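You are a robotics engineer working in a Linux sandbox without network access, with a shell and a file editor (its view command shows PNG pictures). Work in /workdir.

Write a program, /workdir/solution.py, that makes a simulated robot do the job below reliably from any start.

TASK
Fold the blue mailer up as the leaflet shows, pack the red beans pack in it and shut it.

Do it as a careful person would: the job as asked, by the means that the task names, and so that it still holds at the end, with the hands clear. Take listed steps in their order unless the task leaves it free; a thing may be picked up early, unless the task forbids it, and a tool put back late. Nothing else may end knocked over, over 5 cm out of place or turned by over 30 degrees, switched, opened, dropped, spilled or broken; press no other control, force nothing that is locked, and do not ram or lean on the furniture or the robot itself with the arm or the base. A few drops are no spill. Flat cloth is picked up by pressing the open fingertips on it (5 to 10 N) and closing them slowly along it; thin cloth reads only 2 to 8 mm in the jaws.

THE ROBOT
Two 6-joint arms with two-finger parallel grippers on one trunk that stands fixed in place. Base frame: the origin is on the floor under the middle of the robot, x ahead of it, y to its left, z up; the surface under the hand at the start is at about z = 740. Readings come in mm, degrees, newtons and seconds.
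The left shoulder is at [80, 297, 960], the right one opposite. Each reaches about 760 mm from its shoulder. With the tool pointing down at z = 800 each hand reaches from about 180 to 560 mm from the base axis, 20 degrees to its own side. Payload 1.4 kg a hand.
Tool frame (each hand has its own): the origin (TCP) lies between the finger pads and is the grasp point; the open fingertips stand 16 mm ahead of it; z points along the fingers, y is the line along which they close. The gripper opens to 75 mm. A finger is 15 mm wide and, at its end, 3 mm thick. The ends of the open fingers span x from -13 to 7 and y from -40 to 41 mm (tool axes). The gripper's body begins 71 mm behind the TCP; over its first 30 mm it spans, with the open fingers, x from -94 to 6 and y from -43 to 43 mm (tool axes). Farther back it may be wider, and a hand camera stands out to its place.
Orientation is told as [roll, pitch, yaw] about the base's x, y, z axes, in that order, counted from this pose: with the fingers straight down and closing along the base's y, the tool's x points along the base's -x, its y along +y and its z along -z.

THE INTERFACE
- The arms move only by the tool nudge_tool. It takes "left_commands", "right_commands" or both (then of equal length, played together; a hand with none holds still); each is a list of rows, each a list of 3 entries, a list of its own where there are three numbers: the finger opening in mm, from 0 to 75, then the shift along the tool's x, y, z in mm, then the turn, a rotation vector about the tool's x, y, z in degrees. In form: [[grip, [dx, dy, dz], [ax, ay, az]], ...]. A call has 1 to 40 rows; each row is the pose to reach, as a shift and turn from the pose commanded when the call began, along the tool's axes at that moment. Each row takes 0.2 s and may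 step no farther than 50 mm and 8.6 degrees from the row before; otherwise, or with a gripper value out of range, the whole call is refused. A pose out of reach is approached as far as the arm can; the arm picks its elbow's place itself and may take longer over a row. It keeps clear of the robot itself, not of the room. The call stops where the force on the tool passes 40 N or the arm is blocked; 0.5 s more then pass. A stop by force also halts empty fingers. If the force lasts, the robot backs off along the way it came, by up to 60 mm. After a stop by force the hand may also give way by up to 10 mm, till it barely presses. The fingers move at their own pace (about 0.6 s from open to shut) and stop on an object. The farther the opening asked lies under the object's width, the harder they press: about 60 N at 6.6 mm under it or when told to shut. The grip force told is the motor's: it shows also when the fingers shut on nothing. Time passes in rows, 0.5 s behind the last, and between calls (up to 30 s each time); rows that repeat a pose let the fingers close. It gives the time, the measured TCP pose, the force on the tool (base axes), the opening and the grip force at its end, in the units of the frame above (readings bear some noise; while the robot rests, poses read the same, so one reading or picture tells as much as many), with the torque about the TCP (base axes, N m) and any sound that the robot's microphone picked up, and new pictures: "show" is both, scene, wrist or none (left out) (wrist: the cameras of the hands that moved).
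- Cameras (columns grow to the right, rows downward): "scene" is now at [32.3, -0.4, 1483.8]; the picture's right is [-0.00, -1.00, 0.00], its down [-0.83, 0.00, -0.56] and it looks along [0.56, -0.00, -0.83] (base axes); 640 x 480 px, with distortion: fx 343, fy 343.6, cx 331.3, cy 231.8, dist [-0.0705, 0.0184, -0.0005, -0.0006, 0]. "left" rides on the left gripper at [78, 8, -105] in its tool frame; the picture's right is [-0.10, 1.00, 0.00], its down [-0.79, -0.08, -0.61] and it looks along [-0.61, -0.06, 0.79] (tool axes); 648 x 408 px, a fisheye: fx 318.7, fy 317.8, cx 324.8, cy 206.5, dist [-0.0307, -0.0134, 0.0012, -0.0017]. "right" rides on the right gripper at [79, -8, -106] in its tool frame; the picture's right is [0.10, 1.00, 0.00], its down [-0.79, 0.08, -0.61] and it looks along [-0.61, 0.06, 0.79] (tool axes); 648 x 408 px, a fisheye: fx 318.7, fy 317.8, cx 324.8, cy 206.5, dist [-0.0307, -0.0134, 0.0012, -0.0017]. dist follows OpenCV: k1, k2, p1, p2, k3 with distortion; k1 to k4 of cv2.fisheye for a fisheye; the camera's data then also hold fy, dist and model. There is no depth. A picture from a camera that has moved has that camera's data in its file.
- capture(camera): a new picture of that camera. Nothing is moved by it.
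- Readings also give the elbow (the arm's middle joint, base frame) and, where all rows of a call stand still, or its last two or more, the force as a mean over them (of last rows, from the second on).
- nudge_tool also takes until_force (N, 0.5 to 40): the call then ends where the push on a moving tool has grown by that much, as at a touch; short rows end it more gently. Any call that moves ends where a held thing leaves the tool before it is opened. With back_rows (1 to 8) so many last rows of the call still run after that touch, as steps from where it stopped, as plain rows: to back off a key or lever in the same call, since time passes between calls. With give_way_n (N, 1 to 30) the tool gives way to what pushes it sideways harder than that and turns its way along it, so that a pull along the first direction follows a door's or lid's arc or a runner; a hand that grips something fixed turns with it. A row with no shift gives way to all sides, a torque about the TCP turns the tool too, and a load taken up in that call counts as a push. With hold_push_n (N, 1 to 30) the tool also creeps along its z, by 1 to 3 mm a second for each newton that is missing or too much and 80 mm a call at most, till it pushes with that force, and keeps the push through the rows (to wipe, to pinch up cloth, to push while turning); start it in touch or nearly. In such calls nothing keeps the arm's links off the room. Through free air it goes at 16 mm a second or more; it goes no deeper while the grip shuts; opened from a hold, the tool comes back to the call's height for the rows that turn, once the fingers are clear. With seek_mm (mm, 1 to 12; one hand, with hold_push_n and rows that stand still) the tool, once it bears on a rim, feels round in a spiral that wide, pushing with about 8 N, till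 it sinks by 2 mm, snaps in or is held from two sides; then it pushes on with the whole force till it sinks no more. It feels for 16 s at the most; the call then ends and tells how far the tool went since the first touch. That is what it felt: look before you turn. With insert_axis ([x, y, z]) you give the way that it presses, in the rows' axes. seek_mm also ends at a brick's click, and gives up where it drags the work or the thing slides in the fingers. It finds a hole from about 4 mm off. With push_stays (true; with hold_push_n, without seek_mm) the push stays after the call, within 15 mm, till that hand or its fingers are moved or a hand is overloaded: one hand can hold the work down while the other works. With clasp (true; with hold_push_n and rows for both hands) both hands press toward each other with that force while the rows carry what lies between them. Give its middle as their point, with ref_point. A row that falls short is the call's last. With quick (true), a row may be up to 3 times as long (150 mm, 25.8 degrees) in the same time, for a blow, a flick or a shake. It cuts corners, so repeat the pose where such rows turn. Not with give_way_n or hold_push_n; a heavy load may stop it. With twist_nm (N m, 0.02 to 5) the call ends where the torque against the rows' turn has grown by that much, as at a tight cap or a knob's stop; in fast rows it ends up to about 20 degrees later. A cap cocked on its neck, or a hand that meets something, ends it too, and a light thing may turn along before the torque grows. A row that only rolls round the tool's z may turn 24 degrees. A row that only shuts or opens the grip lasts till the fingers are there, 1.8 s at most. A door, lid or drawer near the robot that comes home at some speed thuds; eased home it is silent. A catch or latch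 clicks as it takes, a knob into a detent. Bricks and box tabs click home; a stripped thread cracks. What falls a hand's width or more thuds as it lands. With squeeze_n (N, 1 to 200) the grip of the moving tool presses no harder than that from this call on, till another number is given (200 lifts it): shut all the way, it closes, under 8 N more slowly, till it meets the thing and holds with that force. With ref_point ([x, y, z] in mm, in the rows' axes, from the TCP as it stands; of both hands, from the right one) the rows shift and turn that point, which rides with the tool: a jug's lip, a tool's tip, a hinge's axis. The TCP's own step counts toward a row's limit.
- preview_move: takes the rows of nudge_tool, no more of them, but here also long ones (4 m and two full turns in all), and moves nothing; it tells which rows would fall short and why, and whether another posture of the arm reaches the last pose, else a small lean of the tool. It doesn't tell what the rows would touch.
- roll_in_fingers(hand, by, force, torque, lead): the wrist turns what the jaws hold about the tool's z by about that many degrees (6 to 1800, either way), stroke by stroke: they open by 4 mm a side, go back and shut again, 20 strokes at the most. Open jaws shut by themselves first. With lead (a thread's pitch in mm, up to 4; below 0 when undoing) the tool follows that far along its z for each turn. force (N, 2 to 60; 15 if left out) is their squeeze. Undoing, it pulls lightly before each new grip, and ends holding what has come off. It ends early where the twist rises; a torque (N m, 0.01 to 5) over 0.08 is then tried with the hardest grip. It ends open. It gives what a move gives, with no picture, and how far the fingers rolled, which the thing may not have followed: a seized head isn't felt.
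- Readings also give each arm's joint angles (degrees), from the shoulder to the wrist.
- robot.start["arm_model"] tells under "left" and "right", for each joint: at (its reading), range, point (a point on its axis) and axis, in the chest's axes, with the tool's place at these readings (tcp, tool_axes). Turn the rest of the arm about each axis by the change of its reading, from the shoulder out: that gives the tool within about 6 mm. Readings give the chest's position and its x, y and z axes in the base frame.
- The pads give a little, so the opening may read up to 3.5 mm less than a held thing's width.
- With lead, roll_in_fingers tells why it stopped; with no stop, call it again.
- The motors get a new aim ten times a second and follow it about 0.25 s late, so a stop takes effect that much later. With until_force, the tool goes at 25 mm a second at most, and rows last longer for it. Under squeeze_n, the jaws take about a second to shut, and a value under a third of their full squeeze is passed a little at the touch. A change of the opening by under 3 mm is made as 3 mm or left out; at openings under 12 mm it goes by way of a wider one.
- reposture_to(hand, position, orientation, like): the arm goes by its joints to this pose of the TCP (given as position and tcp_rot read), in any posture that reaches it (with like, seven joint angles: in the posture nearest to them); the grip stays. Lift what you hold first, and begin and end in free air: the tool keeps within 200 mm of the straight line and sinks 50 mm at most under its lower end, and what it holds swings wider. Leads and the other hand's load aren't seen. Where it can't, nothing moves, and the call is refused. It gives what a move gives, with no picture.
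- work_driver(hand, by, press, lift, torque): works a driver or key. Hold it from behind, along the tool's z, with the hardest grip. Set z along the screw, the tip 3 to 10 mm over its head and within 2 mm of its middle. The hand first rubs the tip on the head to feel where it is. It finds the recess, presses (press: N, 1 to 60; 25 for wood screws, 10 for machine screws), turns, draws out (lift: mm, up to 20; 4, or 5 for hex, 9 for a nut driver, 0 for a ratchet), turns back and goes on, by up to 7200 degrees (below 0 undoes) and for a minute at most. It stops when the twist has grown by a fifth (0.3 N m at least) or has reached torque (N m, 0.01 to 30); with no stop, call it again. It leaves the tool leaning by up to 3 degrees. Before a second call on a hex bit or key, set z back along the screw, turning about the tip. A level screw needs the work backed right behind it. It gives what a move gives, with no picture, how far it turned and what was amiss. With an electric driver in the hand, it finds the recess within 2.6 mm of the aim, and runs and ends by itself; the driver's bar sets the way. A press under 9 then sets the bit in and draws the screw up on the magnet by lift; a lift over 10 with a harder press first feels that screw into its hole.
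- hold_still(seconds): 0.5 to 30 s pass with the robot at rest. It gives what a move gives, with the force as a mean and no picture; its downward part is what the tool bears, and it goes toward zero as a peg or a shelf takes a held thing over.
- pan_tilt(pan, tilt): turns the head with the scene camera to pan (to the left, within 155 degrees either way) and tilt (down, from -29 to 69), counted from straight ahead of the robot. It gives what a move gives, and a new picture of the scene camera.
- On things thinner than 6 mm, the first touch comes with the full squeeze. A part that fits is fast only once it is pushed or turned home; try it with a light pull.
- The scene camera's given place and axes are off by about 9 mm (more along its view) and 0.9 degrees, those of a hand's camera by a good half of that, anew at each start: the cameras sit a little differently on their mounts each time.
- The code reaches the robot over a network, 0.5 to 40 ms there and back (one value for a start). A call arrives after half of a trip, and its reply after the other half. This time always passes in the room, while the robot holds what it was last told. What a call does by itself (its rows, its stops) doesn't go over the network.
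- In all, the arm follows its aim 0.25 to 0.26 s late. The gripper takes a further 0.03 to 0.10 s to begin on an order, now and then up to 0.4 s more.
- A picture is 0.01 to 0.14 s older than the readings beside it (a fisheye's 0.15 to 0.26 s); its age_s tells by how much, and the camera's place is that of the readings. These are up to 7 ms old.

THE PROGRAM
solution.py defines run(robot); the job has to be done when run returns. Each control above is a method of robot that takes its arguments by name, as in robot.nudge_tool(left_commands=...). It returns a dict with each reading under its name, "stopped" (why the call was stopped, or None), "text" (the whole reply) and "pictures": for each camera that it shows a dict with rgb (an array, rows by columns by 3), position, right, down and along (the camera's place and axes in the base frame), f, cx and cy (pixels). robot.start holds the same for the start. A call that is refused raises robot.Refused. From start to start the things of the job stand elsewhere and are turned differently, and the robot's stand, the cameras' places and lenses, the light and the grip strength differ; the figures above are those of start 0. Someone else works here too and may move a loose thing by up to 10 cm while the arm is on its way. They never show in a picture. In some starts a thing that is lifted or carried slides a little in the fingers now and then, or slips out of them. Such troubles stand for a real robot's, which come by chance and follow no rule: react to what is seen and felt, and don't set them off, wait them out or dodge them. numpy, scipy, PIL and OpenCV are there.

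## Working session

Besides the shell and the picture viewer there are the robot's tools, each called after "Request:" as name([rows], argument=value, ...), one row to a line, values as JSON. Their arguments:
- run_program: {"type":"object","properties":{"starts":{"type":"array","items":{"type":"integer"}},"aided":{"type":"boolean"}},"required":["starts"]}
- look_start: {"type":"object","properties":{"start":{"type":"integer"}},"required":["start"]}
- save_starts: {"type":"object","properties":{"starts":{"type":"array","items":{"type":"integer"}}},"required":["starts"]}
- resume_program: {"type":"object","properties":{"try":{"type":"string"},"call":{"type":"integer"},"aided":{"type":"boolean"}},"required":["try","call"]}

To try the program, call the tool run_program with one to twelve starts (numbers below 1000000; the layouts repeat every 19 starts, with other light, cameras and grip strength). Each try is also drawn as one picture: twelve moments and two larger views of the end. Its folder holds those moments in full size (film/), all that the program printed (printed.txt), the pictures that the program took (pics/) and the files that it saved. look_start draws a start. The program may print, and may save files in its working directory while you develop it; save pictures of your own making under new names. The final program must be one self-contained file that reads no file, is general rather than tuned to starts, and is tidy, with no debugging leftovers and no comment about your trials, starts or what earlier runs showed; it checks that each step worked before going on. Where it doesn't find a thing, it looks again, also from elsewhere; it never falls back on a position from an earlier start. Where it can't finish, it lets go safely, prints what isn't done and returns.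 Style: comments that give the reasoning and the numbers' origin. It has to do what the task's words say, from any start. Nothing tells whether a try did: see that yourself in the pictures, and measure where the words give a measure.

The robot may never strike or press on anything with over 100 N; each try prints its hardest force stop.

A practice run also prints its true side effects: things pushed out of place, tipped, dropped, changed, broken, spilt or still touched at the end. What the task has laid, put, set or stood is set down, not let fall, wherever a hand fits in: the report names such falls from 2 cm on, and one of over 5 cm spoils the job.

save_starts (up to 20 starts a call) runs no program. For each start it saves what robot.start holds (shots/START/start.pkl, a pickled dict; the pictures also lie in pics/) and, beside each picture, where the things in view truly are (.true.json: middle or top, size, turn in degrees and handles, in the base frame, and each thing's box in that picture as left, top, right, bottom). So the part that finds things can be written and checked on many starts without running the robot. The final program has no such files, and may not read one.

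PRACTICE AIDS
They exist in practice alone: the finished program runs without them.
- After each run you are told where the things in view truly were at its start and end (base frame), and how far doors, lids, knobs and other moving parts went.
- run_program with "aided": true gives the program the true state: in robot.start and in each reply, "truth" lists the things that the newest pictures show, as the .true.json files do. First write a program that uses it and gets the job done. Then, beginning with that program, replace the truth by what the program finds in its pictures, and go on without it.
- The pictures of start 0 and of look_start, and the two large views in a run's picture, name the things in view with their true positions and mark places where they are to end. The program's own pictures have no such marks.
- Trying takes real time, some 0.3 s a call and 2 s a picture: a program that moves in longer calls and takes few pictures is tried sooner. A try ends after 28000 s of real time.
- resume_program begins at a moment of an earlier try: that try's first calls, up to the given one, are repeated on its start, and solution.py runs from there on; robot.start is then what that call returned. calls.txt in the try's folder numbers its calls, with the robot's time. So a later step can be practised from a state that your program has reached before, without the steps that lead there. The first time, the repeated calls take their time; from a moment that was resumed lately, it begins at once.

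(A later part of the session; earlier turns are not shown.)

```bash
cd /workdir/dev && cat bot3.py aid.py ops.py ops2.py mk.py
```

```text
import time, pickle
HANDS = ('left', 'right')
OTHER = {'left': 'right', 'right': 'left'}
TIP = np.array([0.5, 0, 16.])
LAG = np.array([.22, .7, .6, .42, .42, .38])
KP = np.array([80, 80, 80, 10, 10, 10.])
class Trouble(Exception): pass
def between(A, B, t):
    return T(A[:3, :3] @ Rot.from_rotvec(t * Rot.from_matrix(A[:3, :3].T @ B[:3, :3]).as_rotvec()).as_matrix(), A[:3, 3] + t * (B[:3, 3] - A[:3, 3]))
def gap(A, B):
    v = log6(inv(A) @ B); return np.linalg.norm(v[:3]), np.linalg.norm(v[3:])
class Arm:
    def __init__(s, h, r):
        s.h = h; s.cmd = pose(r, h); s.off = np.zeros(6); s.grip = float(r[h + '_opening']); s.way = np.zeros(6); s.trim = np.zeros(6); s.dz = 0.
        s.goal = s.tip(r); s.force = np.zeros(3)
    def tip(s, r): return T(p=(0, 0, s.dz)) @ fk(s.h, ik(s.h, pose(r, s.h)) + s.off) @ T(p=TIP)
    def joints(s, M): return ik(s.h, T(p=(0, 0, -s.dz)) @ M @ T(p=-TIP))
    def command(s, M, force):
        q = s.joints(M); way = np.clip(s.way + (q - s.joints(s.goal)) / .15, -1, 1)
        c = q - s.off + LAG * way + s.trim + np.degrees(jac(s.h, q, TIP)[:3].T @ force / KP)
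        if np.isnan(c).any() or min((c - LO).min(), (HI - c).min()) < .5: raise Trouble('out of reach %s %s %s' % (s.h, M[:3, 3], c))
        s.way, s.goal, s.force = way, M, force
        return fk(s.h, c)
class Bot:
    def __init__(s, robot):
        s.r = robot; s.last = robot.start; s.log = []; s.n = 0; s.F = np.eye(4); s.fold = {}; s.tag = 'start'
        s.arm = {h: Arm(h, s.last) for h in HANDS}
    def call(s, name, **kw):
        r = getattr(s.r, name)(**kw); s.n += 1; s.last = {**s.last, 'stopped': None, 'pictures': {}, **r}
        for l in r['text'].split('\n'):
            if 'short' in l or 'sound' in l: print(s.n, s.tag, l)
        return s.last
    def note(s):
        d = {k: v for k, v in s.last.items() if k != 'text'}
        d.update(arm={h: dict(vars(a)) for h, a in s.arm.items()}, tag=s.tag, n=s.n, F=s.F.copy(), fold=dict(s.fold)); s.log.append(d)
    def save(s): pickle.dump(s.log, open('log.pkl', 'wb'))
    def cap(s, cam): r = s.call('capture', camera=cam); s.note(); return r['pictures'][cam]
    def wait(s, t): s.call('hold_still', seconds=t); s.note()
    def at(s, h, p, turn=0, lean=(0, 0), grip=0, pad=0, force=(0, 0, 0), on=np.eye(4)):
        return world(h, s.F, on @ hand(p, turn, lean, pad * grip / 2)), grip, s.F[:3, :3] @ (on[:3, :3] @ np.array(force, float) * (1, SIDE[h], 1))
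    def trace(s, h, M, grip, cmd): pass
    def move(s, ways, step=35, turn=7, rest=0, show=None, **kw):
        m = max(len(w) for w in ways.values())
        ways = {h: [(s.arm[h].goal, s.arm[h].grip, s.arm[h].force)] + list(w) + [w[-1]] * (m - len(w)) for h, w in ways.items()}
        rows = {h: [(s.arm[h].cmd, s.arm[h].grip)] for h in ways}
        for i in range(m):
            n = max(int(np.ceil(max(*np.divide(gap(w[i][0], w[i + 1][0]), (step, turn)), np.linalg.norm(w[i + 1][2] - w[i][2]) / 4, .1))) for w in ways.values())
            for k in range(1, n + 1):
                new = {}
                for h, w in ways.items():
                    (A, ga, fa), (B, gb, fb) = w[i], w[i + 1]; M = between(A, B, k / n); g = ga + (gb - ga) * k / n
                    new[h] = s.arm[h].command(M, fa + (fb - fa) * k / n), g; s.arm[h].grip = gb; s.trace(h, M, g, new[h][0])
                parts = max(int(np.ceil(max(*np.divide(gap(rows[h][-1][0], new[h][0]), (49, 8.4)), .1))) for h in ways)
                for h in ways:
                    A = rows[h][-1][0]; rows[h] += [(between(A, new[h][0], j / parts), new[h][1]) for j in range(1, parts + 1)]
        rows = {h: r[1:] + r[-1:] * rest for h, r in rows.items()}; count = len(next(iter(rows.values())))
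        for a in range(0, count, 40):
            args = {h + '_commands': [[float(g), v[:3].tolist(), v[3:].tolist()] for v, g in ((log6(inv(s.arm[h].cmd) @ M), g) for M, g in r[a:a + 40])] for h, r in rows.items()}
            if show and a + 40 >= count: args['show'] = show
            r = s.call('nudge_tool', **args, **kw)
            for h in rows: s.arm[h].cmd = rows[h][a:a + 40][-1][0] if not r['stopped'] else pose(r, h)
            if r['stopped']:
                for h in rows: s.arm[h].goal = s.arm[h].tip(r); s.arm[h].force = np.zeros(3)
            s.note()
            if r['stopped']: raise Trouble('%s: %s' % (s.tag, r['stopped']))
            if 'short by' in r['text']: raise Trouble('%s: short' % s.tag)
        return r
def things(r): return {t['name'].replace('blue mailer ', ''): t for t in r.get('truth', [])}
def true_frame(r):
    m = things(r)['blue mailer']; return T(rz(m['yaw'] + 90), (m['centre'][0], m['centre'][1], 740))
SEEN = {}
def angles(r):
    t = things(r); m = t.get('blue mailer'); out = ''
    if m and SEEN.get('M') != (m['centre'], m['yaw'], m['tilt']): SEEN['M'] = (m['centre'], m['yaw'], m['tilt']); out = 'M(%d %d %d)%d t%d ' % (*m['centre'], m['yaw'] + 90, m['tilt'])
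    for k, v in sorted(t.items()):
        if 'now' in v and abs(v['now'] - SEEN.get(k, 0)) > .9: SEEN[k] = v['now']; out += '%s=%d ' % (''.join(w[0] for w in k.split()), round(v['now']))
    return out
def tell(b, tag, *hs):
    f = lambda v: '(%s)' % ' '.join('%.0f' % x for x in v)
    print(b.n, tag, ' '.join('%s%s e%s F%s' % (h[0], f((inv(b.F) @ b.arm[h].tip(b.last))[:3, 3] * (1, SIDE[h], 1)), f(b.F[:3, :3].T @ (b.arm[h].tip(b.last) - b.arm[h].goal)[:3, 3] * (1, SIDE[h], 1)), f(b.F[:3, :3].T @ b.last[h + '_ft_force'] * (1, SIDE[h], 1))) for h in hs), '|', angles(b.last))
def locate(b): b.F = true_frame(b.last) @ exp6(np.array([3, -.6, 0, 0, 0, -.3]))
def begin(robot):
    b = Bot(robot)
    if RESUME:
        for h in HANDS: vars(b.arm[h]).update({k: np.array(v) if isinstance(v, list) else v for k, v in RESUME['arm'][h].items()})
        b.n = RESUME['n']; b.F = np.array(RESUME['F']); b.fold = RESUME['fold']
    else:
        b.arm['left'].off = np.array([0.17, -0.25, 0.83, -1.62, 0.74, -0.67]); b.arm['right'].off = np.array([-1.12, 0.25, 0.61, -0.53, -2.08, -1.6])
        b.arm['left'].dz = 1.6; b.arm['right'].dz = 2.7
        for a in b.arm.values(): a.goal = a.tip(b.last)
        locate(b)
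    return b
def run(robot):
    b = begin(robot); t0 = time.time()
    try: work(b)
    except Trouble as e:
        print('TROUBLE', e); b.cap('scene'); tell(b, 'end', *HANDS)
    finally: b.save(); print('real %.0f' % (time.time() - t0))
def lerp(a, xs, ys): return float(np.interp(a, xs, ys))
def lift_off(b, h, dz=70, grip=None):
    a = b.arm[h]; g = a.grip if grip is None else grip
    return [(a.goal, a.grip, np.zeros(3)), (T(p=(0, 0, dz)) @ a.goal, g, np.zeros(3))]
def press(b, h, p, turn, lean, grip, newton, pad=0, above=40):
    p = np.array(p, float)
    return [b.at(h, p + (0, 0, above), turn, lean, grip, pad), b.at(h, p + (0, 0, 6), turn, lean, grip, pad), b.at(h, p, turn, lean, grip, pad, (0, 0, -2)), b.at(h, p, turn, lean, grip, pad, (0, 0, -newton))]
def home(b, h): return [b.at(h, (-40, 220, 160), 45, (-15, 15), b.arm[h].grip)]
def raise_front(b, w='left'):
    h = OTHER[w]; b.tag = 'front0'
    at = lambda p, lx=-8, f=(0, 0, 0), lo=0: b.at(w, p, 90, (lx, lo), 36, -1, f)
    hold = lambda f: b.at(h, (32, 20, 5), 60, (10, 37), force=f)
    b.move({w: [at((-105, 80, 110)), at((-121, 30, 50))]})
    b.move({h: press(b, h, (32, 20, 5), 60, (10, 37), 0, 27, above=60), w: [at((-122, 25, 30)), at((-122, 25, 8)), at((-121, 25, .5), f=(0, 0, -1))]})
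    b.tag = 'front1'; tell(b, 'down', w, h)
    def arc(a):
        Q = 5.5 * min(a / 15, 1); P = lerp(a, (0, 20), (4.5, 9.5)); c, s = cs(a)
        return at(front_at(a, 62, 25) - (0, 0, 1), -8, (P * c + Q * s, 0, Q * c - P * s))
    b.move({w: [at((-116, 25, .5), f=(1, 0, -3)), at((-116, 25, .5), f=(4.5, 0, -3))], h: [hold((-1.5, 0, -29))]}, step=6)
    b.move({w: [at((-116, 25, .5), f=(4.5, 0, -d)) for d in (2, 1)] + [arc(a) for a in (1, 3, 6, 10, 14, 18, 21)]}, rest=3, show='wrist'); tell(b, 'arc', w, h)
    b.move({w: [at((-112, 25, 28), f=(2, 0, 0)), at((-120, 25, 28)), at((-122, 25, 15)), at((-122, 25, 2))]}, show='wrist'); tell(b, 'again', w)
    b.tag = 'front2'
    def arc(a, k=1):
        c, s = cs(a); H = lerp(a, (10, 15, 30, 60), (4, 9, 10, 7)); V = lerp(a, (10, 18, 30, 50), (0, 3, 1.5, 0))
        return at(front_at(a, 62.6, 25) - (0, 0, lerp(a, (10, 60), (9, 13))), -8, (k * H, 0, k * V), lerp(a, (20, 60), (0, 15)))
    for A in (range(10, 31, 5), range(36, 61, 6)):
        b.move({w: [arc(a) for a in A]}, show='wrist'); tell(b, 'arc', w, h)
    b.move({w: [arc(50, .5), arc(38, .2), arc(28, 0), at((-120, 25, 25)), at((-115, 25, 50)), at((-105, 25, 80))]}, show='wrist'); tell(b, 'free', w)
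    b.fold['front'] = 27
    b.move({h: lift_off(b, h) + home(b, h)})
def back_pusher(b, w, a, newton=1.3):
    r = lerp(a, (100, 150), (190, 110)); c, s = cs(a); f = newton * 190 / r
    return b.at(w, back_at(a, r, 62, lerp(a, (40, 90, 130), (16, 10, 3))), 0, (lerp(a, (60, 120), (-25, 5)), lerp(a, (80, 130), (62, 45))), force=(-f * s, 0, f * c))
def raise_back(b, w='right'):
    h = OTHER[w]; b.tag = 'tip'
    at = lambda a, f, up=0: b.at(h, front_at(a, 42, 10, -3) + (0, 0, up), 90, (0, 15), force=(0, 0, -f))
    b.move({h: [at(25, 0, 50), at(25, 0, 10)]})
    b.move({h: [at(25, 1), at(12, 2), at(0, 3), at(0, 7)]}, step=8, show='both'); tell(b, 'tipped', h)
    b.tag = 'under'; b.fold['back'] = 22
    p = np.array([238, 60, 25])
    b.move({w: [b.at(w, p + (-20, 130, 80), 0, (-25, 50)), b.at(w, p + (0, 60, 0), 0, (-25, 62)), b.at(w, p, 0, (-25, 62)), b.at(w, p + (0, 0, 20), 0, (-25, 62))]}, show='both'); tell(b, 'under', w)
    b.tag = 'untip'
    b.move({h: [at(0, 1), at(12, 0), at(25, 0), at(25, 0, 15)]}, step=8); b.move({h: [at(25, 0, 70)]}, show='scene'); tell(b, 'rests', h)
def overfold(b, w='right'):
    h = OTHER[w]; b.tag = 'side'
    b.move({h: [b.at(h, (-10, 200, 90), 90, (0, 30), 75)] + press(b, h, (0, 208, 5), 90, (0, 30), 75, 24)})
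    b.tag = 'over'; b.fold['back'] = 0
    for A in (range(20, 51, 10), range(60, 96, 10), range(105, 136, 10), range(143, 168, 8)):
        b.move({w: [back_pusher(b, w, a) for a in A]}, show='scene'); tell(b, 'over', w)
    b.wait(7); b.cap('scene'); tell(b, 'held', w)
    b.move({w: [back_pusher(b, w, a, 0) for a in range(155, 79, -10)] + [b.at(w, (90, 170, 190), 0, (-10, 50))]}, show='scene'); tell(b, 'free', w)
    b.fold['back'] = 97; b.tag = 'to front'
    def fp(a, f=4.):
        c, s = cs(a); p = front_at(a, 62.6, -40, 1) - (0, 0, 14) if a < 75 else front_at(a, 49, -40, 2)
        return b.at(w, p, 90, (lerp(a, (40, 90, 170), (0, -12, -15)), 10), lerp(a, (90, 120), (30, 0)), -1, (f * s, 0, f * c))
    b.move({w: [b.at(w, (-40, 190, 170), 45, (-10, 25)), b.at(w, (-105, 20, 110), 90, (-5, 10), 30, -1), b.at(w, (-118, -40, 65), 90, (0, 10), 30, -1), b.at(w, (-116, -40, 22), 90, (0, 10), 30, -1)]})
    b.tag = 'fover'
    for A in (range(40, 91, 10), range(100, 141, 10), range(150, 171, 10)):
        b.move({w: [fp(a, lerp(a, (40, 90), (0, 4))) for a in A]}, show='scene'); tell(b, 'fover', w)
    b.wait(7); b.cap('scene'); tell(b, 'held', w)
    b.move({w: [fp(a, 0) for a in range(155, 79, -15)] + [b.at(w, (-75, -40, 90), 90, (-10, 10))]}); b.fold['front'] = 97; b.tag = 'away'
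    b.move({w: [b.at(w, (-80, 100, 130), 90, (-10, 15))] + home(b, w), h: lift_off(b, h) + home(b, h)}, show='scene'); tell(b, 'free', w)
def slide(b, F1, spots, newton=6.):
    b.tag = 'slide'; F0 = b.F
    b.move({h: press(b, h, (*p, 3), turn, lean, 0, newton, above=50) for h, (p, turn, lean) in spots.items()}); tell(b, 'pressed', *spots)
    ways = {}
    for h in spots:
        A = b.arm[h].goal; B = T(p=(F1 @ inv(F0) @ A)[:3, 3] - A[:3, 3]) @ A; d = (B - A)[:3, 3]; d = d / max(np.linalg.norm(d), 8)
        f = newton * (.55 * d - (0, 0, 1))
        ways[h] = [(A, 0, f), (B, 0, f), (B, 0, f)]
    b.F = F1; b.move(ways, step=12, show='scene'); tell(b, 'slid', *spots)
    b.move({h: [(w[-1][0], 0, w[-1][2] * k) for k in (.75, .5, .25, 0)] + [(T(p=(0, 0, z)) @ w[-1][0], 0, np.zeros(3)) for z in (4, 60)] for h, w in ways.items()}, show='scene'); tell(b, 'lifted', *spots)
def tilted(a): return inv(wall(1, a))
def raised(W, dz): return T(p=(0, 0, dz)) @ W[0], W[1], W[2]
def curl(b, w, x, y0, r, P, Q, top=52):
    g = 40; b.tag = 'curl'
    at = lambda p, f=(0, 0, 0), a=0: b.at(w, p, lerp(a, (15, 40), (8, 0)), (lerp(a, (15, 40), (7, 4)), 8 - .4 * a), g, 1, f)
    e = y0 + r
    b.move({w: [at((x, e + 8, 30))]})
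    b.move({w: [at((x, e + 7, 8)), at((x, e + 6, .5), (0, 0, -1)), at((x, e, .5), (0, -1, -3)), at((x, e, .5), (0, -P, -5)), at((x, e, .5), (0, -P, -1))]
            + [at(flap_at(x, y0, r, a), flap_force(a, P, Q * min(a / 15, 1)), a) for a in [2, 5, 10, 15, 20] + list(range(28, top + 1, 8))]}, step=8, show='wrist'); tell(b, 'curled', w)
    rest = .5 * top - 3
    b.move({w: [at(flap_at(x, y0, r, top - 12), flap_force(top - 12, .6 * P, 0), top - 12), at(flap_at(x, y0, r + 4, rest + 7), a=20), at(flap_at(x, y0, r + 12, rest))]}, show='wrist'); tell(b, 'free', w)
def tilt_floor(b, w='left'):
    h = OTHER[w]; b.tag = 'tilt0'; y0 = 164; r = 64.5; g = 40; x = 0; lx = -18
    b.move({w: [b.at(w, (x, 236, 90), 8, (6, 8), g, 1)], h: press(b, h, (72, 25, 5), 70, (10, 35), 0, 25, above=60)})
    curl(b, w, x, y0, r, 6, 2.5)
    b.tag = 'upright'
    def push(a):
        lo = lerp(a, (50, 90), (15, 0)); c, s = cs(lo)
        return b.at(w, flap_at(x, y0 + 1.4 * a / 90, r, a, 1.4) - lerp(a, (25, 90), (15, 26)) * np.array([0, s, c]), 0, (lerp(a, (25, 90), (4, lx)), lo), lerp(a, (60, 90), (g, 24)), 1, flap_force(a, lerp(a, (25, 50, 90), (1.5, 2.5, 0)), lerp(a, (25, 50), (0, 1.5))))
    b.move({w: [b.at(w, (x, 233, 7), 0, (4, 15), g, 1)] + [push(a) for a in (20, 27, 34, 42, 50, 58, 66, 74, 82, 90)]}, show='wrist'); tell(b, 'upright', w)
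    b.tag = 'tilt'
    lift = lambda a, k=1, g=0: b.at(w, (x, y0, 40), 0, (lx, 0), g, 0, k * min(a / 15, 1) * np.array([1, 0, 2]), tilted(a))
    b.move({w: [lift(0)]}, rest=4, squeeze_n=35); print('grip', b.last[w + '_opening'], b.last[w + '_finger_force']); tell(b, 'pinched', w)
    b.move({w: [lift(a) for a in (5, 10, 15, 22, 29, 35)]}, rest=3, show='wrist'); tell(b, 'tilted', w, h)
    b.move({w: [lift(25, .5), lift(17, 0)]}); b.move({w: [lift(17, 0, 50)]}, rest=2)
    b.move({w: [raised(lift(17, 0, 50), 45)]}, show='wrist'); tell(b, 'open', w)
def front_up(b, w='left'):
    h = OTHER[w]; b.tag = 'raise'; g = 40; y = 33; R = 170.8
    def edge(a, P=0, Q=0, back=0):
        c, s = cs(a); lx = lerp(a, (10, 65), (-7, -25)); depth = lerp(a, (15, 65), (15, 28))
        p = np.array([54.1 - (R + back) * c, y, .5 + R * s]) - depth * np.array([cs(lx)[1], 0, cs(lx)[0]])
        return b.at(w, (0, 0, 0), 90, (0, lerp(a, (0, 55), (5, 38))), g, -1, on=T(ry(lx), p))[0], g, b.F[:3, :3] @ (P * c + Q * s, 0, Q * c - P * s)
    b.move({w: [b.at(w, (-70, 150, 135), 45, (-5, 10), g, -1), raised(edge(10, back=10), 85), edge(10, back=10)]})
    b.move({w: [edge(a, lerp(a, (12, 22, 40, 65), (0, 3.5, 2, 0)), lerp(a, (15, 30), (0, 2))) for a in (10, 16, 22, 30, 37, 44, 51, 58, 65)]}, show='wrist'); tell(b, 'raised', w)
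    b.tag = 'pinch'
    held = lambda a, f, g=0, down=0, r=34: (b.at(w, (0, 0, 0), 90, (0, 38), g, on=tilted(a) @ wall(-1, f) @ T(ry(-90), (-54.1 - r, y, MID)))[0], g, np.array([0, 0, -down]))
    b.move({w: [held(65, 0)]}, rest=4, squeeze_n=45); print('grip', b.last[w + '_opening'], b.last[w + '_finger_force']); tell(b, 'pinched', w)
    b.move({h: lift_off(b, h) + home(b, h)}, show='scene'); b.tag = 'fold'
    for A in (((58, 10), (50, 22), (40, 35)), ((30, 50), (20, 65), (10, 80), (0, 90))):
        b.move({w: [held(a, f, 0, min(f / 10, 3)) for a, f in A]}, show='both'); tell(b, 'down', w)
    for A in ((100, 110, 120), (130,), (137,), (144,)):
        b.move({w: [held(0, f, 0, 6) for f in A]}, show='both' if A[0] == 144 else 'wrist'); tell(b, 'over', w)
    b.wait(2); b.cap(w); tell(b, 'held', w)
    b.move({w: [held(0, f, 0, 6 * (f - 80) / 60) for f in (135, 120, 105, 88)]}); b.move({w: [held(0, 88, 36)]}, rest=2)
    b.move({w: [held(0, 88, 36, r=90)]}, show='both'); tell(b, 'free', w)
import sys, pickle, glob, numpy as np, subprocess
# mk.py exp.py [run call]
res = None
if len(sys.argv) > 2:
    L = pickle.load(open(glob.glob('/workdir/runs/%03d_*/log.pkl' % int(sys.argv[2]))[0], 'rb')); d = [x for x in L if x['n'] == int(sys.argv[3])][-1]
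    cv = lambda v: v.tolist() if isinstance(v, np.ndarray) else (float(v) if isinstance(v, np.floating) else v)
    res = dict(n=d['n'], F=cv(d['F']), fold={k: float(v) for k, v in d['fold'].items()}, arm={h: {k: cv(v) for k, v in a.items()} for h, a in d['arm'].items()})
src = ''.join(open('/workdir/dev/' + f).read() for f in ('kin.py', 'box.py', 'poses.py', 'bot3.py', 'aid.py', 'ops.py', 'ops2.py', sys.argv[1])) + '\nRESUME = %r\n' % res
compile(src, 's', 'exec'); open('/workdir/solution.py', 'w').write(src)
```

```bash
cd /workdir/dev && cat e13.py e10.py e3.py dry.py plan.py geo.py caps.py
```

```text
def held(b, w, a, f, g=0, down=0, r=34, y=33): return b.at(w, (0, 0, 0), 90, (0, 38), g, on=tilted(a) @ wall(-1, f) @ T(ry(-90), (-54.1 - r, y, MID)))[0], g, np.array([0, 0, -down])
def back_pusher(b, w, a, newton=1.3):
    r = lerp(a, (100, 140), (190, 110)); c, s = cs(a); f = newton * 190 / r
    return b.at(w, back_at(a, r, 55, lerp(a, (40, 90, 130), (20, 10, 3))), 0, (lerp(a, (60, 120), (-25, 5)), lerp(a, (80, 130), (62, 45))), force=(-f * s, 0, f * c))
def work(b):
    w, h = 'right', 'left'; b.tag = 'hold'
    b.wait(10); b.cap(h); tell(b, 'held', h)
    b.move({h: [held(b, h, 0, f, 0, 6) for f in (135, 120, 105, 88)] + [held(b, h, 0, 86, 0, 10)]}, show='wrist'); tell(b, 'back', h); b.fold = dict(front=86, back=22, innerL=38); b.tag = 'under'
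    p = np.array([232, 55, 40])
    b.move({w: [b.at(w, p + (-20, 130, 70), 0, (-25, 50)), b.at(w, p + (0, 60, 0), 0, (-25, 62)), b.at(w, p, 0, (-25, 62))]}, show='scene'); tell(b, 'under', w); b.tag = 'lift'; b.fold['back'] = 0
    for A in (range(22, 53, 10), range(62, 103, 10)):
        b.move({w: [back_pusher(b, w, a) for a in A]}, show='scene'); tell(b, 'lift', w, h)
    b.move({w: [back_pusher(b, w, a, k) for a, k in ((90, 1), (75, .7), (60, .3), (45, 0))]}); b.fold['back'] = 50; b.tag = 'swap'
    b.move({h: [held(b, h, 0, 86, 0, 0), held(b, h, 0, 86, 36)]}, rest=2)
    b.move({h: [held(b, h, 0, 86, 36, r=90), b.at(h, (-30, 130, 100), 45, (0, 30), 10)] + press(b, h, (15, 152, 5), 0, (0, 30), 0, 25, above=70)}, show='scene'); tell(b, 'side', h); b.tag = 'over'; b.fold['back'] = 0
    for A in (range(55, 96, 10), range(105, 126, 10), (133, 140), (147,)):
        b.move({w: [back_pusher(b, w, a, lerp(a, (50, 100), (0, 1.3))) for a in A]}, show='scene'); tell(b, 'over', w, h)
    b.wait(8); b.cap('scene'); tell(b, 'held', w)
    b.move({w: [back_pusher(b, w, a, lerp(a, (85, 147), (0, 1.3))) for a in range(135, 69, -13)] + [b.at(w, (110, 170, 190), 0, (-20, 55))]}, show='scene'); tell(b, 'free', w); b.fold['back'] = 85; b.tag = 'away'
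    b.move({w: home(b, w), h: lift_off(b, h) + home(b, h)}, show='scene'); tell(b, 'free', w)
def front_pusher(b, w, a, k=1., y=55):
    c, s = cs(a); H = lerp(a, (12, 18, 35, 50, 70, 90, 160), (3, 7, 7, 5, 4, 4, 1.5)); V = lerp(a, (12, 22, 45, 90, 160), (0, 2.5, 0, 0, -4))
    p = front_at(a, 62.6, y, 1.4) - 12 * np.array([-.14, 0, .99]) if a < 82 else front_at(a, 50.6, y, 1.4)
    return b.at(w, p, 90, (-7, lerp(a, (30, 90), (0, 18))), 26, -1, (k * H, 0, k * V))
def work(b):
    w, h = 'left', 'right'; b.tag = 'f0'; b.fold = dict(front=14)
    b.move({w: [b.at(w, (-100, 130, 80), 45, (-3, 5), 26, -1), b.at(w, (-110, 80, 70), 90, (-5, 0), 26, -1), b.at(w, (-122, 55, 45), 90, (-7, 0), 26, -1)], h: press(b, h, (38, 35, 5), 70, (10, 35), 0, 25, above=60)})
    b.move({w: [b.at(w, (-122, 55, 25), 90, (-7, 0), 26, -1), b.at(w, (-121, 55, 3), 90, (-7, 0), 26, -1)]}); b.tag = 'f1'; b.fold = {}
    for A in ((14, 18, 24, 30, 38, 46), (54, 62, 70, 80, 90), (100, 110, 120), (130, 140, 145)):
        b.move({w: [front_pusher(b, w, a) for a in A]}, show='wrist'); tell(b, 'over', w, h)
    for t in (2, 8, 25):
        b.wait(t); b.cap(w); tell(b, 'held %d' % t, w)
        b.move({w: [front_pusher(b, w, a, k) for a, k in ((130, .7), (115, .4), (100, .1), (85, 0))] + [b.at(w, (-72, 55, 50), 90, (-7, 18), 40, -1)]}, show='wrist'); tell(b, 'free', w)
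        b.wait(4); b.cap(w); tell(b, 'later')
        if t < 25: b.move({w: [front_pusher(b, w, a, k) for a, k in ((85, 0), (100, .3), (115, .6), (130, 1), (145, 1))]}, show='wrist'); tell(b, 'over', w)
    b.wait(20); b.cap('scene'); tell(b, 'later')
def run(robot):
    b = Bot(robot); F = cal18(b); t0 = time.time()
    try: work(b, F)
    finally: b.save(); print('real', time.time() - t0)
def cs(a): return np.cos(np.radians(a)), np.sin(np.radians(a))
def work(b, F):
    L = lambda p, t=-35: F @ T(rx(t) @ R0, p)
    g = 40; W = F[:3, :3]
    Rr = lambda p, t=35, g=g: F @ T(rx(t) @ R0, np.array(p) + (0, 0, -4.)) @ T(p=(0, g / 2, 0))
    f = lambda a, P=4, Q=1: W @ (0, P * cs(a)[0] + Q * cs(a)[1], -P * cs(a)[1] + Q * cs(a)[0])
    arc = lambda a, r, t, y0=-164, g=g, z0=.5: Rr((0, y0 - r * cs(a)[0], z0 + r * cs(a)[1]), t, g)
    def push(a, r, d, t, y0=-164, z0=1.5, g=g):
        if a < 90 - t: return Rr((0, y0 - r * cs(a)[0] + d * cs(t)[1], z0 + r * cs(a)[1] - d * cs(t)[0]), t, g)
        return arc(a, r - d, t, y0, g, z0)
    b.go(L((0, 20, 60)), Rr((0, -242, 60), 8), gl=0, gr=g); b.go(L((0, 20, 2)), Rr((0, -242, 0), 8), step=10); b.go(fl=(0, 0, -16), fr=(0, 0, -3))
    b.go(right=Rr((0, -227, 0), 8), step=5); b.go(fr=W @ (0, 6, -2))
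    A = np.arange(5, 61, 5)
    b.go(right=[arc(a, 64, 8 - .6 * a) for a in A], fr=[f(a, 6, 2 * min(a / 30, 1)) for a in A])
    b.go(right=[arc(45, 64, -20), arc(35, 70, -10), arc(30, 85, 5), Rr((0, -236, 8), 20)], fr=[f(45, 5, 0), (0, 0, 0)], show='scene'); tell(b, F, 'free', ['right'])
    for a0, a1 in ((25, 95), (105, 145), (155, 165), (170, 180)):
        A = np.arange(a0, a1 + 1, 10)
        b.go(right=[push(a, 64, 15, 20, z0=1.5 + a / 25) for a in A], fr=[f(a, 1, 2) for a in A]); tell(b, F, 'roll%d' % a1, ['right'])
    b.go(fr=(0, 0, -6), show='wrist'); tell(b, F, 'press', ['right']); b.cap('scene')
    b.last = b.r.hold_still(seconds=5)
    b.go(right=[push(a, 64, 15, 20, z0=1.5 + a / 25) for a in np.arange(170, 80, -15)] + [Rr((0, -185, 50), 20)], fr=(0, 0, 0), gr=75); tell(b, F, 'free', ['right'])
    g = 75
    b.go(right=[Rr((0, -180, 30), 10, g), Rr((0, -178, 1), 10, g)], step=10); b.go(right=Rr((0, -168, 1), 10, g), fr=W @ (0, 5, 0), step=5); tell(b, F, 'at fold', ['right'])
    for a0, a1 in ((5, 35), (45, 65), (75, 95)):
        A = np.arange(a0, a1 + 1, 10)
        b.go(right=[push(a + 5 * (1 - a / 90), 68 - a / 25, 6 + a / 10, 10 + a / 6, -98, g=g) for a in A], fr=[f(a, 5 * (1 - a / 90), 2) for a in A]); tell(b, F, 'root%d' % a1, ['right'])
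    b.cap('scene'); b.cap('right')
    for g, t, z in ((50, 25, 47), (45, 10, 40), (42, 0, 28), (30, 0, 22), (20, 0, 20), (12, 0, 20), (5, 0, 20)):
        b.go(right=Rr((0, -100, z), t, max(g, 10)), gr=g, fr=W @ (0, 2, 0), hold=2, squeeze_n=15); tell(b, F, 'pinch%d %s %s' % (g, b.last['right_opening'], b.last['right_finger_force']), ['right'])
    b.cap('right')
    b.go(gr=40, fr=(0, 0, 0), hold=3); b.go(right=Rr((0, -115, 100), 0, 40), show='both'); tell(b, F, 'free', ['right'])
# dry run of solution.py against the clearance model: dry.py [xc yc] [tag to draw]
from geo import *
from caps import iksep
import os, io, contextlib
ns = {}; exec(open('/workdir/solution.py').read(), ns)
xc, yc = (float(v) for v in sys.argv[1:3]) if len(sys.argv) > 2 else (330, 60)
F0 = T(p=(xc, yc, 740)); rec = []
class DBot(ns['Bot']):
    def trace(s, h, M, g, cmd):
        o = s.arm[ns['OTHER'][h]]; s.arm[h].now = cmd
        rec.append((s.tag, h, M, g, dict(s.fold), s.F.copy(), (o.h, o.goal, o.grip), cmd @ T(p=(.5, 0, 16)), (o.h, getattr(o, 'now', o.cmd) @ T(p=(.5, 0, 16)), o.grip)))
    def save(s): pass
    def note(s):
        for h, a in s.arm.items():
            M = fk(h, a.joints(a.goal) - a.off); s.last[h + '_position'] = M[:3, 3]; s.last[h + '_tcp_rot'] = torpy(M[:3, :3])
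class Fake:
    Bot = DBot; clock = 0
    def __init__(s): s.start = pickle.load(open('/workdir/shots/18/start.pkl', 'rb'))
    def __getattr__(s, n):
        def f(**kw):
            Fake.clock += .5 + kw.get('seconds', 0) + .2 * len(kw.get('left_commands', kw.get('right_commands', [])))
            return dict(text='', stopped=None, pictures=dict(scene=None, left=None, right=None))
        return f
ns['things'] = lambda r: {'front wall': dict(now=5)}
def loc(b): b.F = F0.copy()
ns['Bot'] = DBot; ns['locate'] = loc; ns['tell'] = lambda *a: None; ns['DRY'] = True
if ns['RESUME']: F0 = np.array(ns['RESUME']['F'])
ns['run'](Fake()); print('sim time %.0f' % Fake.clock)
groups = {}
for r in rec: groups.setdefault((r[0], r[1]), []).append(r)
for (tag, h), rs in groups.items():
    worst = {}; mg = [margin(h, r[2] @ T(p=(-.5, 0, -16))) for r in rs]
    for i, r in enumerate(rs):
        c = clear(h, r[2], r[3], r[5], r[4], r[6], ns.get('EXTRA'))
        A, B = (r[7] @ T(p=(-.5, 0, -16)), r[3]), (r[8][1] @ T(p=(-.5, 0, -16)), r[8][2]); v = iksep(*A, *B) if h == 'left' else iksep(*B, *A); c[v[1] + '-' + v[2], 'other'] = v[0]
        for k, p in hand_parts(h, r[7], r[3]).items():
            S = surf(p); c[k, 'beam'] = min(c[k, 'beam'], np.max([S[:, 0] - 150, 787 - S[:, 2], S[:, 2] - 850], 0).min(), np.maximum(np.hypot(S[:, 0] - 60, S[:, 1] - 300 * SIDE[h]) - 58, S[:, 2] - 1010).min())
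        for k, v in c.items():
            k = (k[0].rstrip('+-'), k[1])
            if v < worst.get(k, (1e9,))[0]: worst[k] = (v, i)
    near = sorted((v, i, k) for k, (v, i) in worst.items() if v < {'other': 24, 'beam': 20}.get(k[1], 5) and k != ('tip', 'table') and k != ('tip', 'floor'))
    print('%s %s n%d J%.0f: ' % (tag, h[0], len(rs), min(mg)) + ', '.join('%s/%s %.0f@%d' % (*k, v, i) for v, i, k in near[:7]))
if len(sys.argv) > 3:
    rs = [r for r in rec if r[0] == sys.argv[3]]; idx = [int(v) for v in sys.argv[5:]]
    sheet([draw(rs[i][5], rs[i][4], [rs[i][1:4], rs[i][6]], float(az), k=1.) for i in idx for az in sys.argv[4].split(',')], 3)
from geo import *
from caps import iksep
exec(open('/workdir/dev/poses.py').read())
KP = np.array([80, 80, 80, 10, 10, 10.]); TIP = np.array([.5, 0, 16.]); F0 = T(p=(338, 60, 740))
def way(h, p, turn=0, lean=(0, 0), grip=0, pad=0, force=(0, 0, 0), F=F0):
    M = world(h, F, hand(p, turn, lean, pad * grip / 2)); f = F[:3, :3] @ (np.array(force, float) * (1, SIDE[h], 1))
    q = ik(h, M @ T(p=-TIP))
    if np.isnan(q[0]): return None
    c = q + np.degrees(jac(h, q, TIP)[:3].T @ f / KP); C = fk(h, c) @ T(p=TIP)
    P = hand_parts(h, C, grip); S = np.vstack([surf(p) for p in P.values()])
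    beam = min(np.max([S[:, 0] - 150, 787 - S[:, 2], S[:, 2] - 850], 0).min(), np.maximum(np.hypot(S[:, 0] - 60, S[:, 1] - 300 * SIDE[h]) - 58, S[:, 2] - 1010).min())
    return dict(h=h, M=M, C=C, g=grip, P=P, S=S, beam=beam, J=min((c - LO).min(), (HI - c).min(), (q - LO).min(), (HI - q).min()), bend=abs(c - q).max())
def apart(a, b):
    if a['h'] == 'right': a, b = b, a
    for x in (a, b):
        if 'PG' not in x: x['PG'] = hand_parts(x['h'], x['M'], x['g']); x['SG'] = np.vstack([surf(p) for p in x['PG'].values()])
    return iksep(a['C'] @ T(p=-TIP), a['g'], b['C'] @ T(p=-TIP), b['g'])[0], min(min(dist(p, b['SG']) for p in a['PG'].values()), min(dist(p, a['SG']) for p in b['PG'].values()))
def card(a, fold, skip=('tip',), F=F0, extra=None):
    c = [(v, k) for k, v in clear(a['h'], a['M'], a['g'], F, fold, None, extra).items() if k[1] != 'beam' and k[0].rstrip('+-') not in skip]
    return min(c)
from util import *
from scipy.spatial import ConvexHull
exec(open('/workdir/dev/box.py').read())
def panel_points(poly):
    P = np.array(poly, float); pts = []
    for a, b in zip(P, np.roll(P, -1, 0)): pts += list(np.linspace(a, b, int(np.linalg.norm(b - a) / 2.5) + 2))
    g = np.stack(np.meshgrid(np.arange(P[:, 0].min(), P[:, 0].max(), 4.), np.arange(P[:, 1].min(), P[:, 1].max(), 4.)), -1).reshape(-1, 2)
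    pts += [p for p in g if cv2.pointPolygonTest(P.astype(np.float32), (float(p[0]), float(p[1])), False) > 0]
    return np.c_[np.array(pts), np.full(len(pts), MID)]
PP = {k: panel_points(v[2]) for k, v in PANELS.items()}
def boxv(x, y, z): return np.array([(a, b, c) for a in x for b in y for c in z], float)
def cyl(c, r, z): return np.array([(c[0] + r * np.cos(t), c[1] + r * np.sin(t), k) for t in np.arange(12) * np.pi / 6 for k in z])
def sec(z, x0, t): return [(6, 0, z), (6, t, z), (x0, 0, z), (x0, t, z)]
FING = {'tip': np.array(sec(16, -5, 2) + sec(-8, -30, 7.5), float), 'fing': np.array(sec(-8, -30, 7.5) + sec(-36, -66, 17), float), 'base': np.array(sec(-36, -66, 17) + sec(-48, -96, 25) + sec(-62, -96, 25), float)}
BODY = {'plate': boxv((-96, 6), (-45, 45), (-62, -90)), 'motor': cyl((-44, 0), 30, (-88, -190)), 'cam': boxv((68, 104), (-26, 26), (-104, -142)), 'stalk': boxv((-16, 80), (-14, 14), (-119, -129))}
_H = {}
def hull(k, V):
    if k not in _H: h = ConvexHull(V); _H[k] = (np.unique(np.round(h.equations, 6), axis=0), h.simplices, V)
    return _H[k]
def hand_parts(h, M, g, arm=True):
    """M: fingertip-middle pose (base frame). -> name: (pose, hull)"""
    M = M @ T(p=(-.5, 0, -16)); out = {}
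    for k, V in FING.items():
        out[k + '+'] = (M @ T(p=(0, g / 2, 0)), hull(k + '+', V)); out[k + '-'] = (M @ T(p=(0, -g / 2, 0)), hull(k + '-', V * (1, -1, 1)))
    for k, V in BODY.items(): out[k] = (M, hull(k, V))
    q = ik(h, M)
    if arm and not np.isnan(q[0]):
        L = links(h, q)
        out['j5'] = (L[3], hull('j5', np.vstack([boxv((-30, 30), (-30, 30), (-30, 105)), boxv((-75, -30), (-22, 22), (40, 100))])))
        out['fore'] = (L[2], hull('fore', boxv((-85, -35), (-25, 25), (0, 245))))
    return out
def dist(part, P):
    M, (E, _, _) = part; X = app(inv(M), P); return (X @ E[:, :3].T + E[:, 3]).max(1).min()
def surf(part):
    M, (_, S, V) = part; w = np.array([(a, b, 4 - a - b) for a in range(5) for b in range(5 - a)]) / 4
    return app(M, np.einsum('wk,skd->swd', w, V[S]).reshape(-1, 3))
def clear(h, M, g, F, fold, other=None, extra=None):
    parts = hand_parts(h, M, g); fr = frames(fold); out = {}
    obs = {k: app(F @ fr[k], P) for k, P in PP.items()}
    if extra: obs.update(extra)
    for k, p in parts.items():
        V = app(p[0], p[1][2]); out[k, 'table'] = V[:, 2].min() - 740; c = V.mean(0); r = np.linalg.norm(V - c, axis=1).max()
        S = surf(p); out[k, 'beam'] = np.max([S[:, 0] - 150, 787 - S[:, 2], S[:, 2] - 850], 0).min()
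        for n, P in obs.items():
            P = P[np.linalg.norm(P - c, axis=1) < r + 25]
            if len(P): out[k, n] = dist(p, P) - (MID if n in PP else 0)
    if other:
        O = np.vstack([surf(p) for p in hand_parts(*other).values()])
        for k, p in parts.items(): out[k, 'other'] = dist(p, O)
    return out
def draw(F, fold, hands, az=-150, el=30, k=1.3, size=(520, 440), centre=(0, 0, 70)):
    V = (rz(az) @ ry(-el)); V = np.array([V[:, 1], -V[:, 2], V[:, 0]]); tris = []; fr = frames(fold); Fi = inv(F)
    for n, (_, _, poly) in PANELS.items():
        P = np.array(poly, float); P = app(fr[n], np.c_[P, np.full(len(P), MID)]); c = P.mean(0)
        for a, b in zip(P, np.roll(P, -1, 0)): tris.append((np.array([c, a, b]), (70, 120, 220)))
    for i, (h, M, g) in enumerate(hands):
        for n, (X, (_, S, Vt)) in hand_parts(h, M, g).items():
            W = app(Fi @ X, Vt)
            for s in S: tris.append((W[s], (200, 120, 90) if h == 'left' else (120, 190, 110)))
    im = np.full((size[1], size[0], 3), 235, np.uint8); Z = np.full(im.shape[:2], -1e9); X, Y = np.meshgrid(np.arange(size[0]), np.arange(size[1]))
    for P, col in tris:
        Q = (P - centre) @ V.T; n = np.cross(Q[1] - Q[0], Q[2] - Q[0]); n /= np.linalg.norm(n) + 1e-9
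        if abs(n[2]) < .01: continue
        uv = Q[:, :2] * k + np.array(size) / 2; m = np.zeros(im.shape[:2], np.uint8); cv2.fillConvexPoly(m, np.round(uv).astype(np.int32), 1); m = m > 0
        z = Q[0, 2] - (n[0] * (X[m] - uv[0, 0]) + n[1] * (Y[m] - uv[0, 1])) / k / n[2]; z = np.clip(z, Q[:, 2].min(), Q[:, 2].max()); ok = z > Z[m]; idx = (Y[m][ok], X[m][ok])
        Z[idx] = z[ok]; im[idx] = np.array(col) * (.45 + .55 * abs(n @ (.3, -.5, .81)))
    return im
def report(tag, h, seq, F, other=None, extra=None, lim=8):
    """seq: list of (M, g, fold)"""
    worst = {}; mg = []
    for i, (M, g, fold) in enumerate(seq):
        mg.append(margin(h, M @ T(p=(-.5, 0, -16))))
        for k, v in clear(h, M, g, F, fold, other, extra).items():
            if v < worst.get(k, (1e9,))[0]: worst[k] = (v, i)
    near = sorted((v, i, k) for k, (v, i) in worst.items() if v < (lim if k[1] != 'other' else 25))
    print('%s: joint margin %.0f@%d; ' % (tag, min(mg), np.argmin(mg)) + ', '.join('%s/%s %.0f@%d' % (*k, v, i) for v, i, k in near[:10]))
from util import *
def fr(h,M,g):
    q=ik(h,M)
    if np.isnan(q[0]): return None
    L=links(h,q); t=L[6]
    m=np.diag([1.,-SIDE[h],1,1])
    return np.array([L[1]@m,L[2]@m,L[3]@m,L[4]@m,t@m,t@T(p=(0,g/2,0)),t@T(p=(0,-g/2,0))@np.diag([1.,-1,1,1])])
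def segd(a,b,c,d):
    u,v,w=b-a,d-c,a-c; A=(u*u).sum(-1)+1e-9; Bb=(u*v).sum(-1); C=(v*v).sum(-1)+1e-9; Dd=(u*w).sum(-1); E=(v*w).sum(-1)
    s=np.clip((Bb*E-C*Dd)/(A*C-Bb*Bb+1e-9),0,1); t=np.clip((Bb*s+E)/C,0,1); s=np.clip((Bb*t-Dd)/A,0,1)
    return np.linalg.norm(w+s[...,None]*u-t[...,None]*v,axis=-1)
def ends(X,link,P): return np.einsum('...ij,...j->...i',X[...,:3,:3],P[...,:3])+X[...,:3,3], np.einsum('...ij,...j->...i',X[...,:3,:3],P[...,3:6])+X[...,:3,3]
def expand(link): return np.array([(i,l) for i,k in enumerate(link) for l in ((5,6) if k==5 else (k,))])
def alld(S,link,P):
    e=expand(link); Q=P[e[:,0]]; a,b=ends(S[:,0][:,e[:,1]],0,Q); c,d=ends(S[:,1][:,e[:,1]],0,Q)
    return segd(a[:,:,None],b[:,:,None],c[:,None],d[:,None])-Q[:,6][:,None]-Q[:,6][None],e
LINK,CAPS=pickle.load(open('/workdir/dev/caps.pkl','rb')); NAMES=['upper','elbow','fore','l4','l4b','l4c','l5','motor','plW','plC','pl+','pl-','cam','stalk','finC','finW']
def iksep(ML,gL,MR,gR):
    a,b=fr('left',ML,gL),fr('right',MR,gR)
    if a is None or b is None: return -99,'',''
    d,e=alld(np.array([[a,b]]),LINK,CAPS); i,j=np.unravel_index(d[0].argmin(),d[0].shape); return round(d[0].min()),NAMES[e[i,0]],NAMES[e[j,0]]
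```

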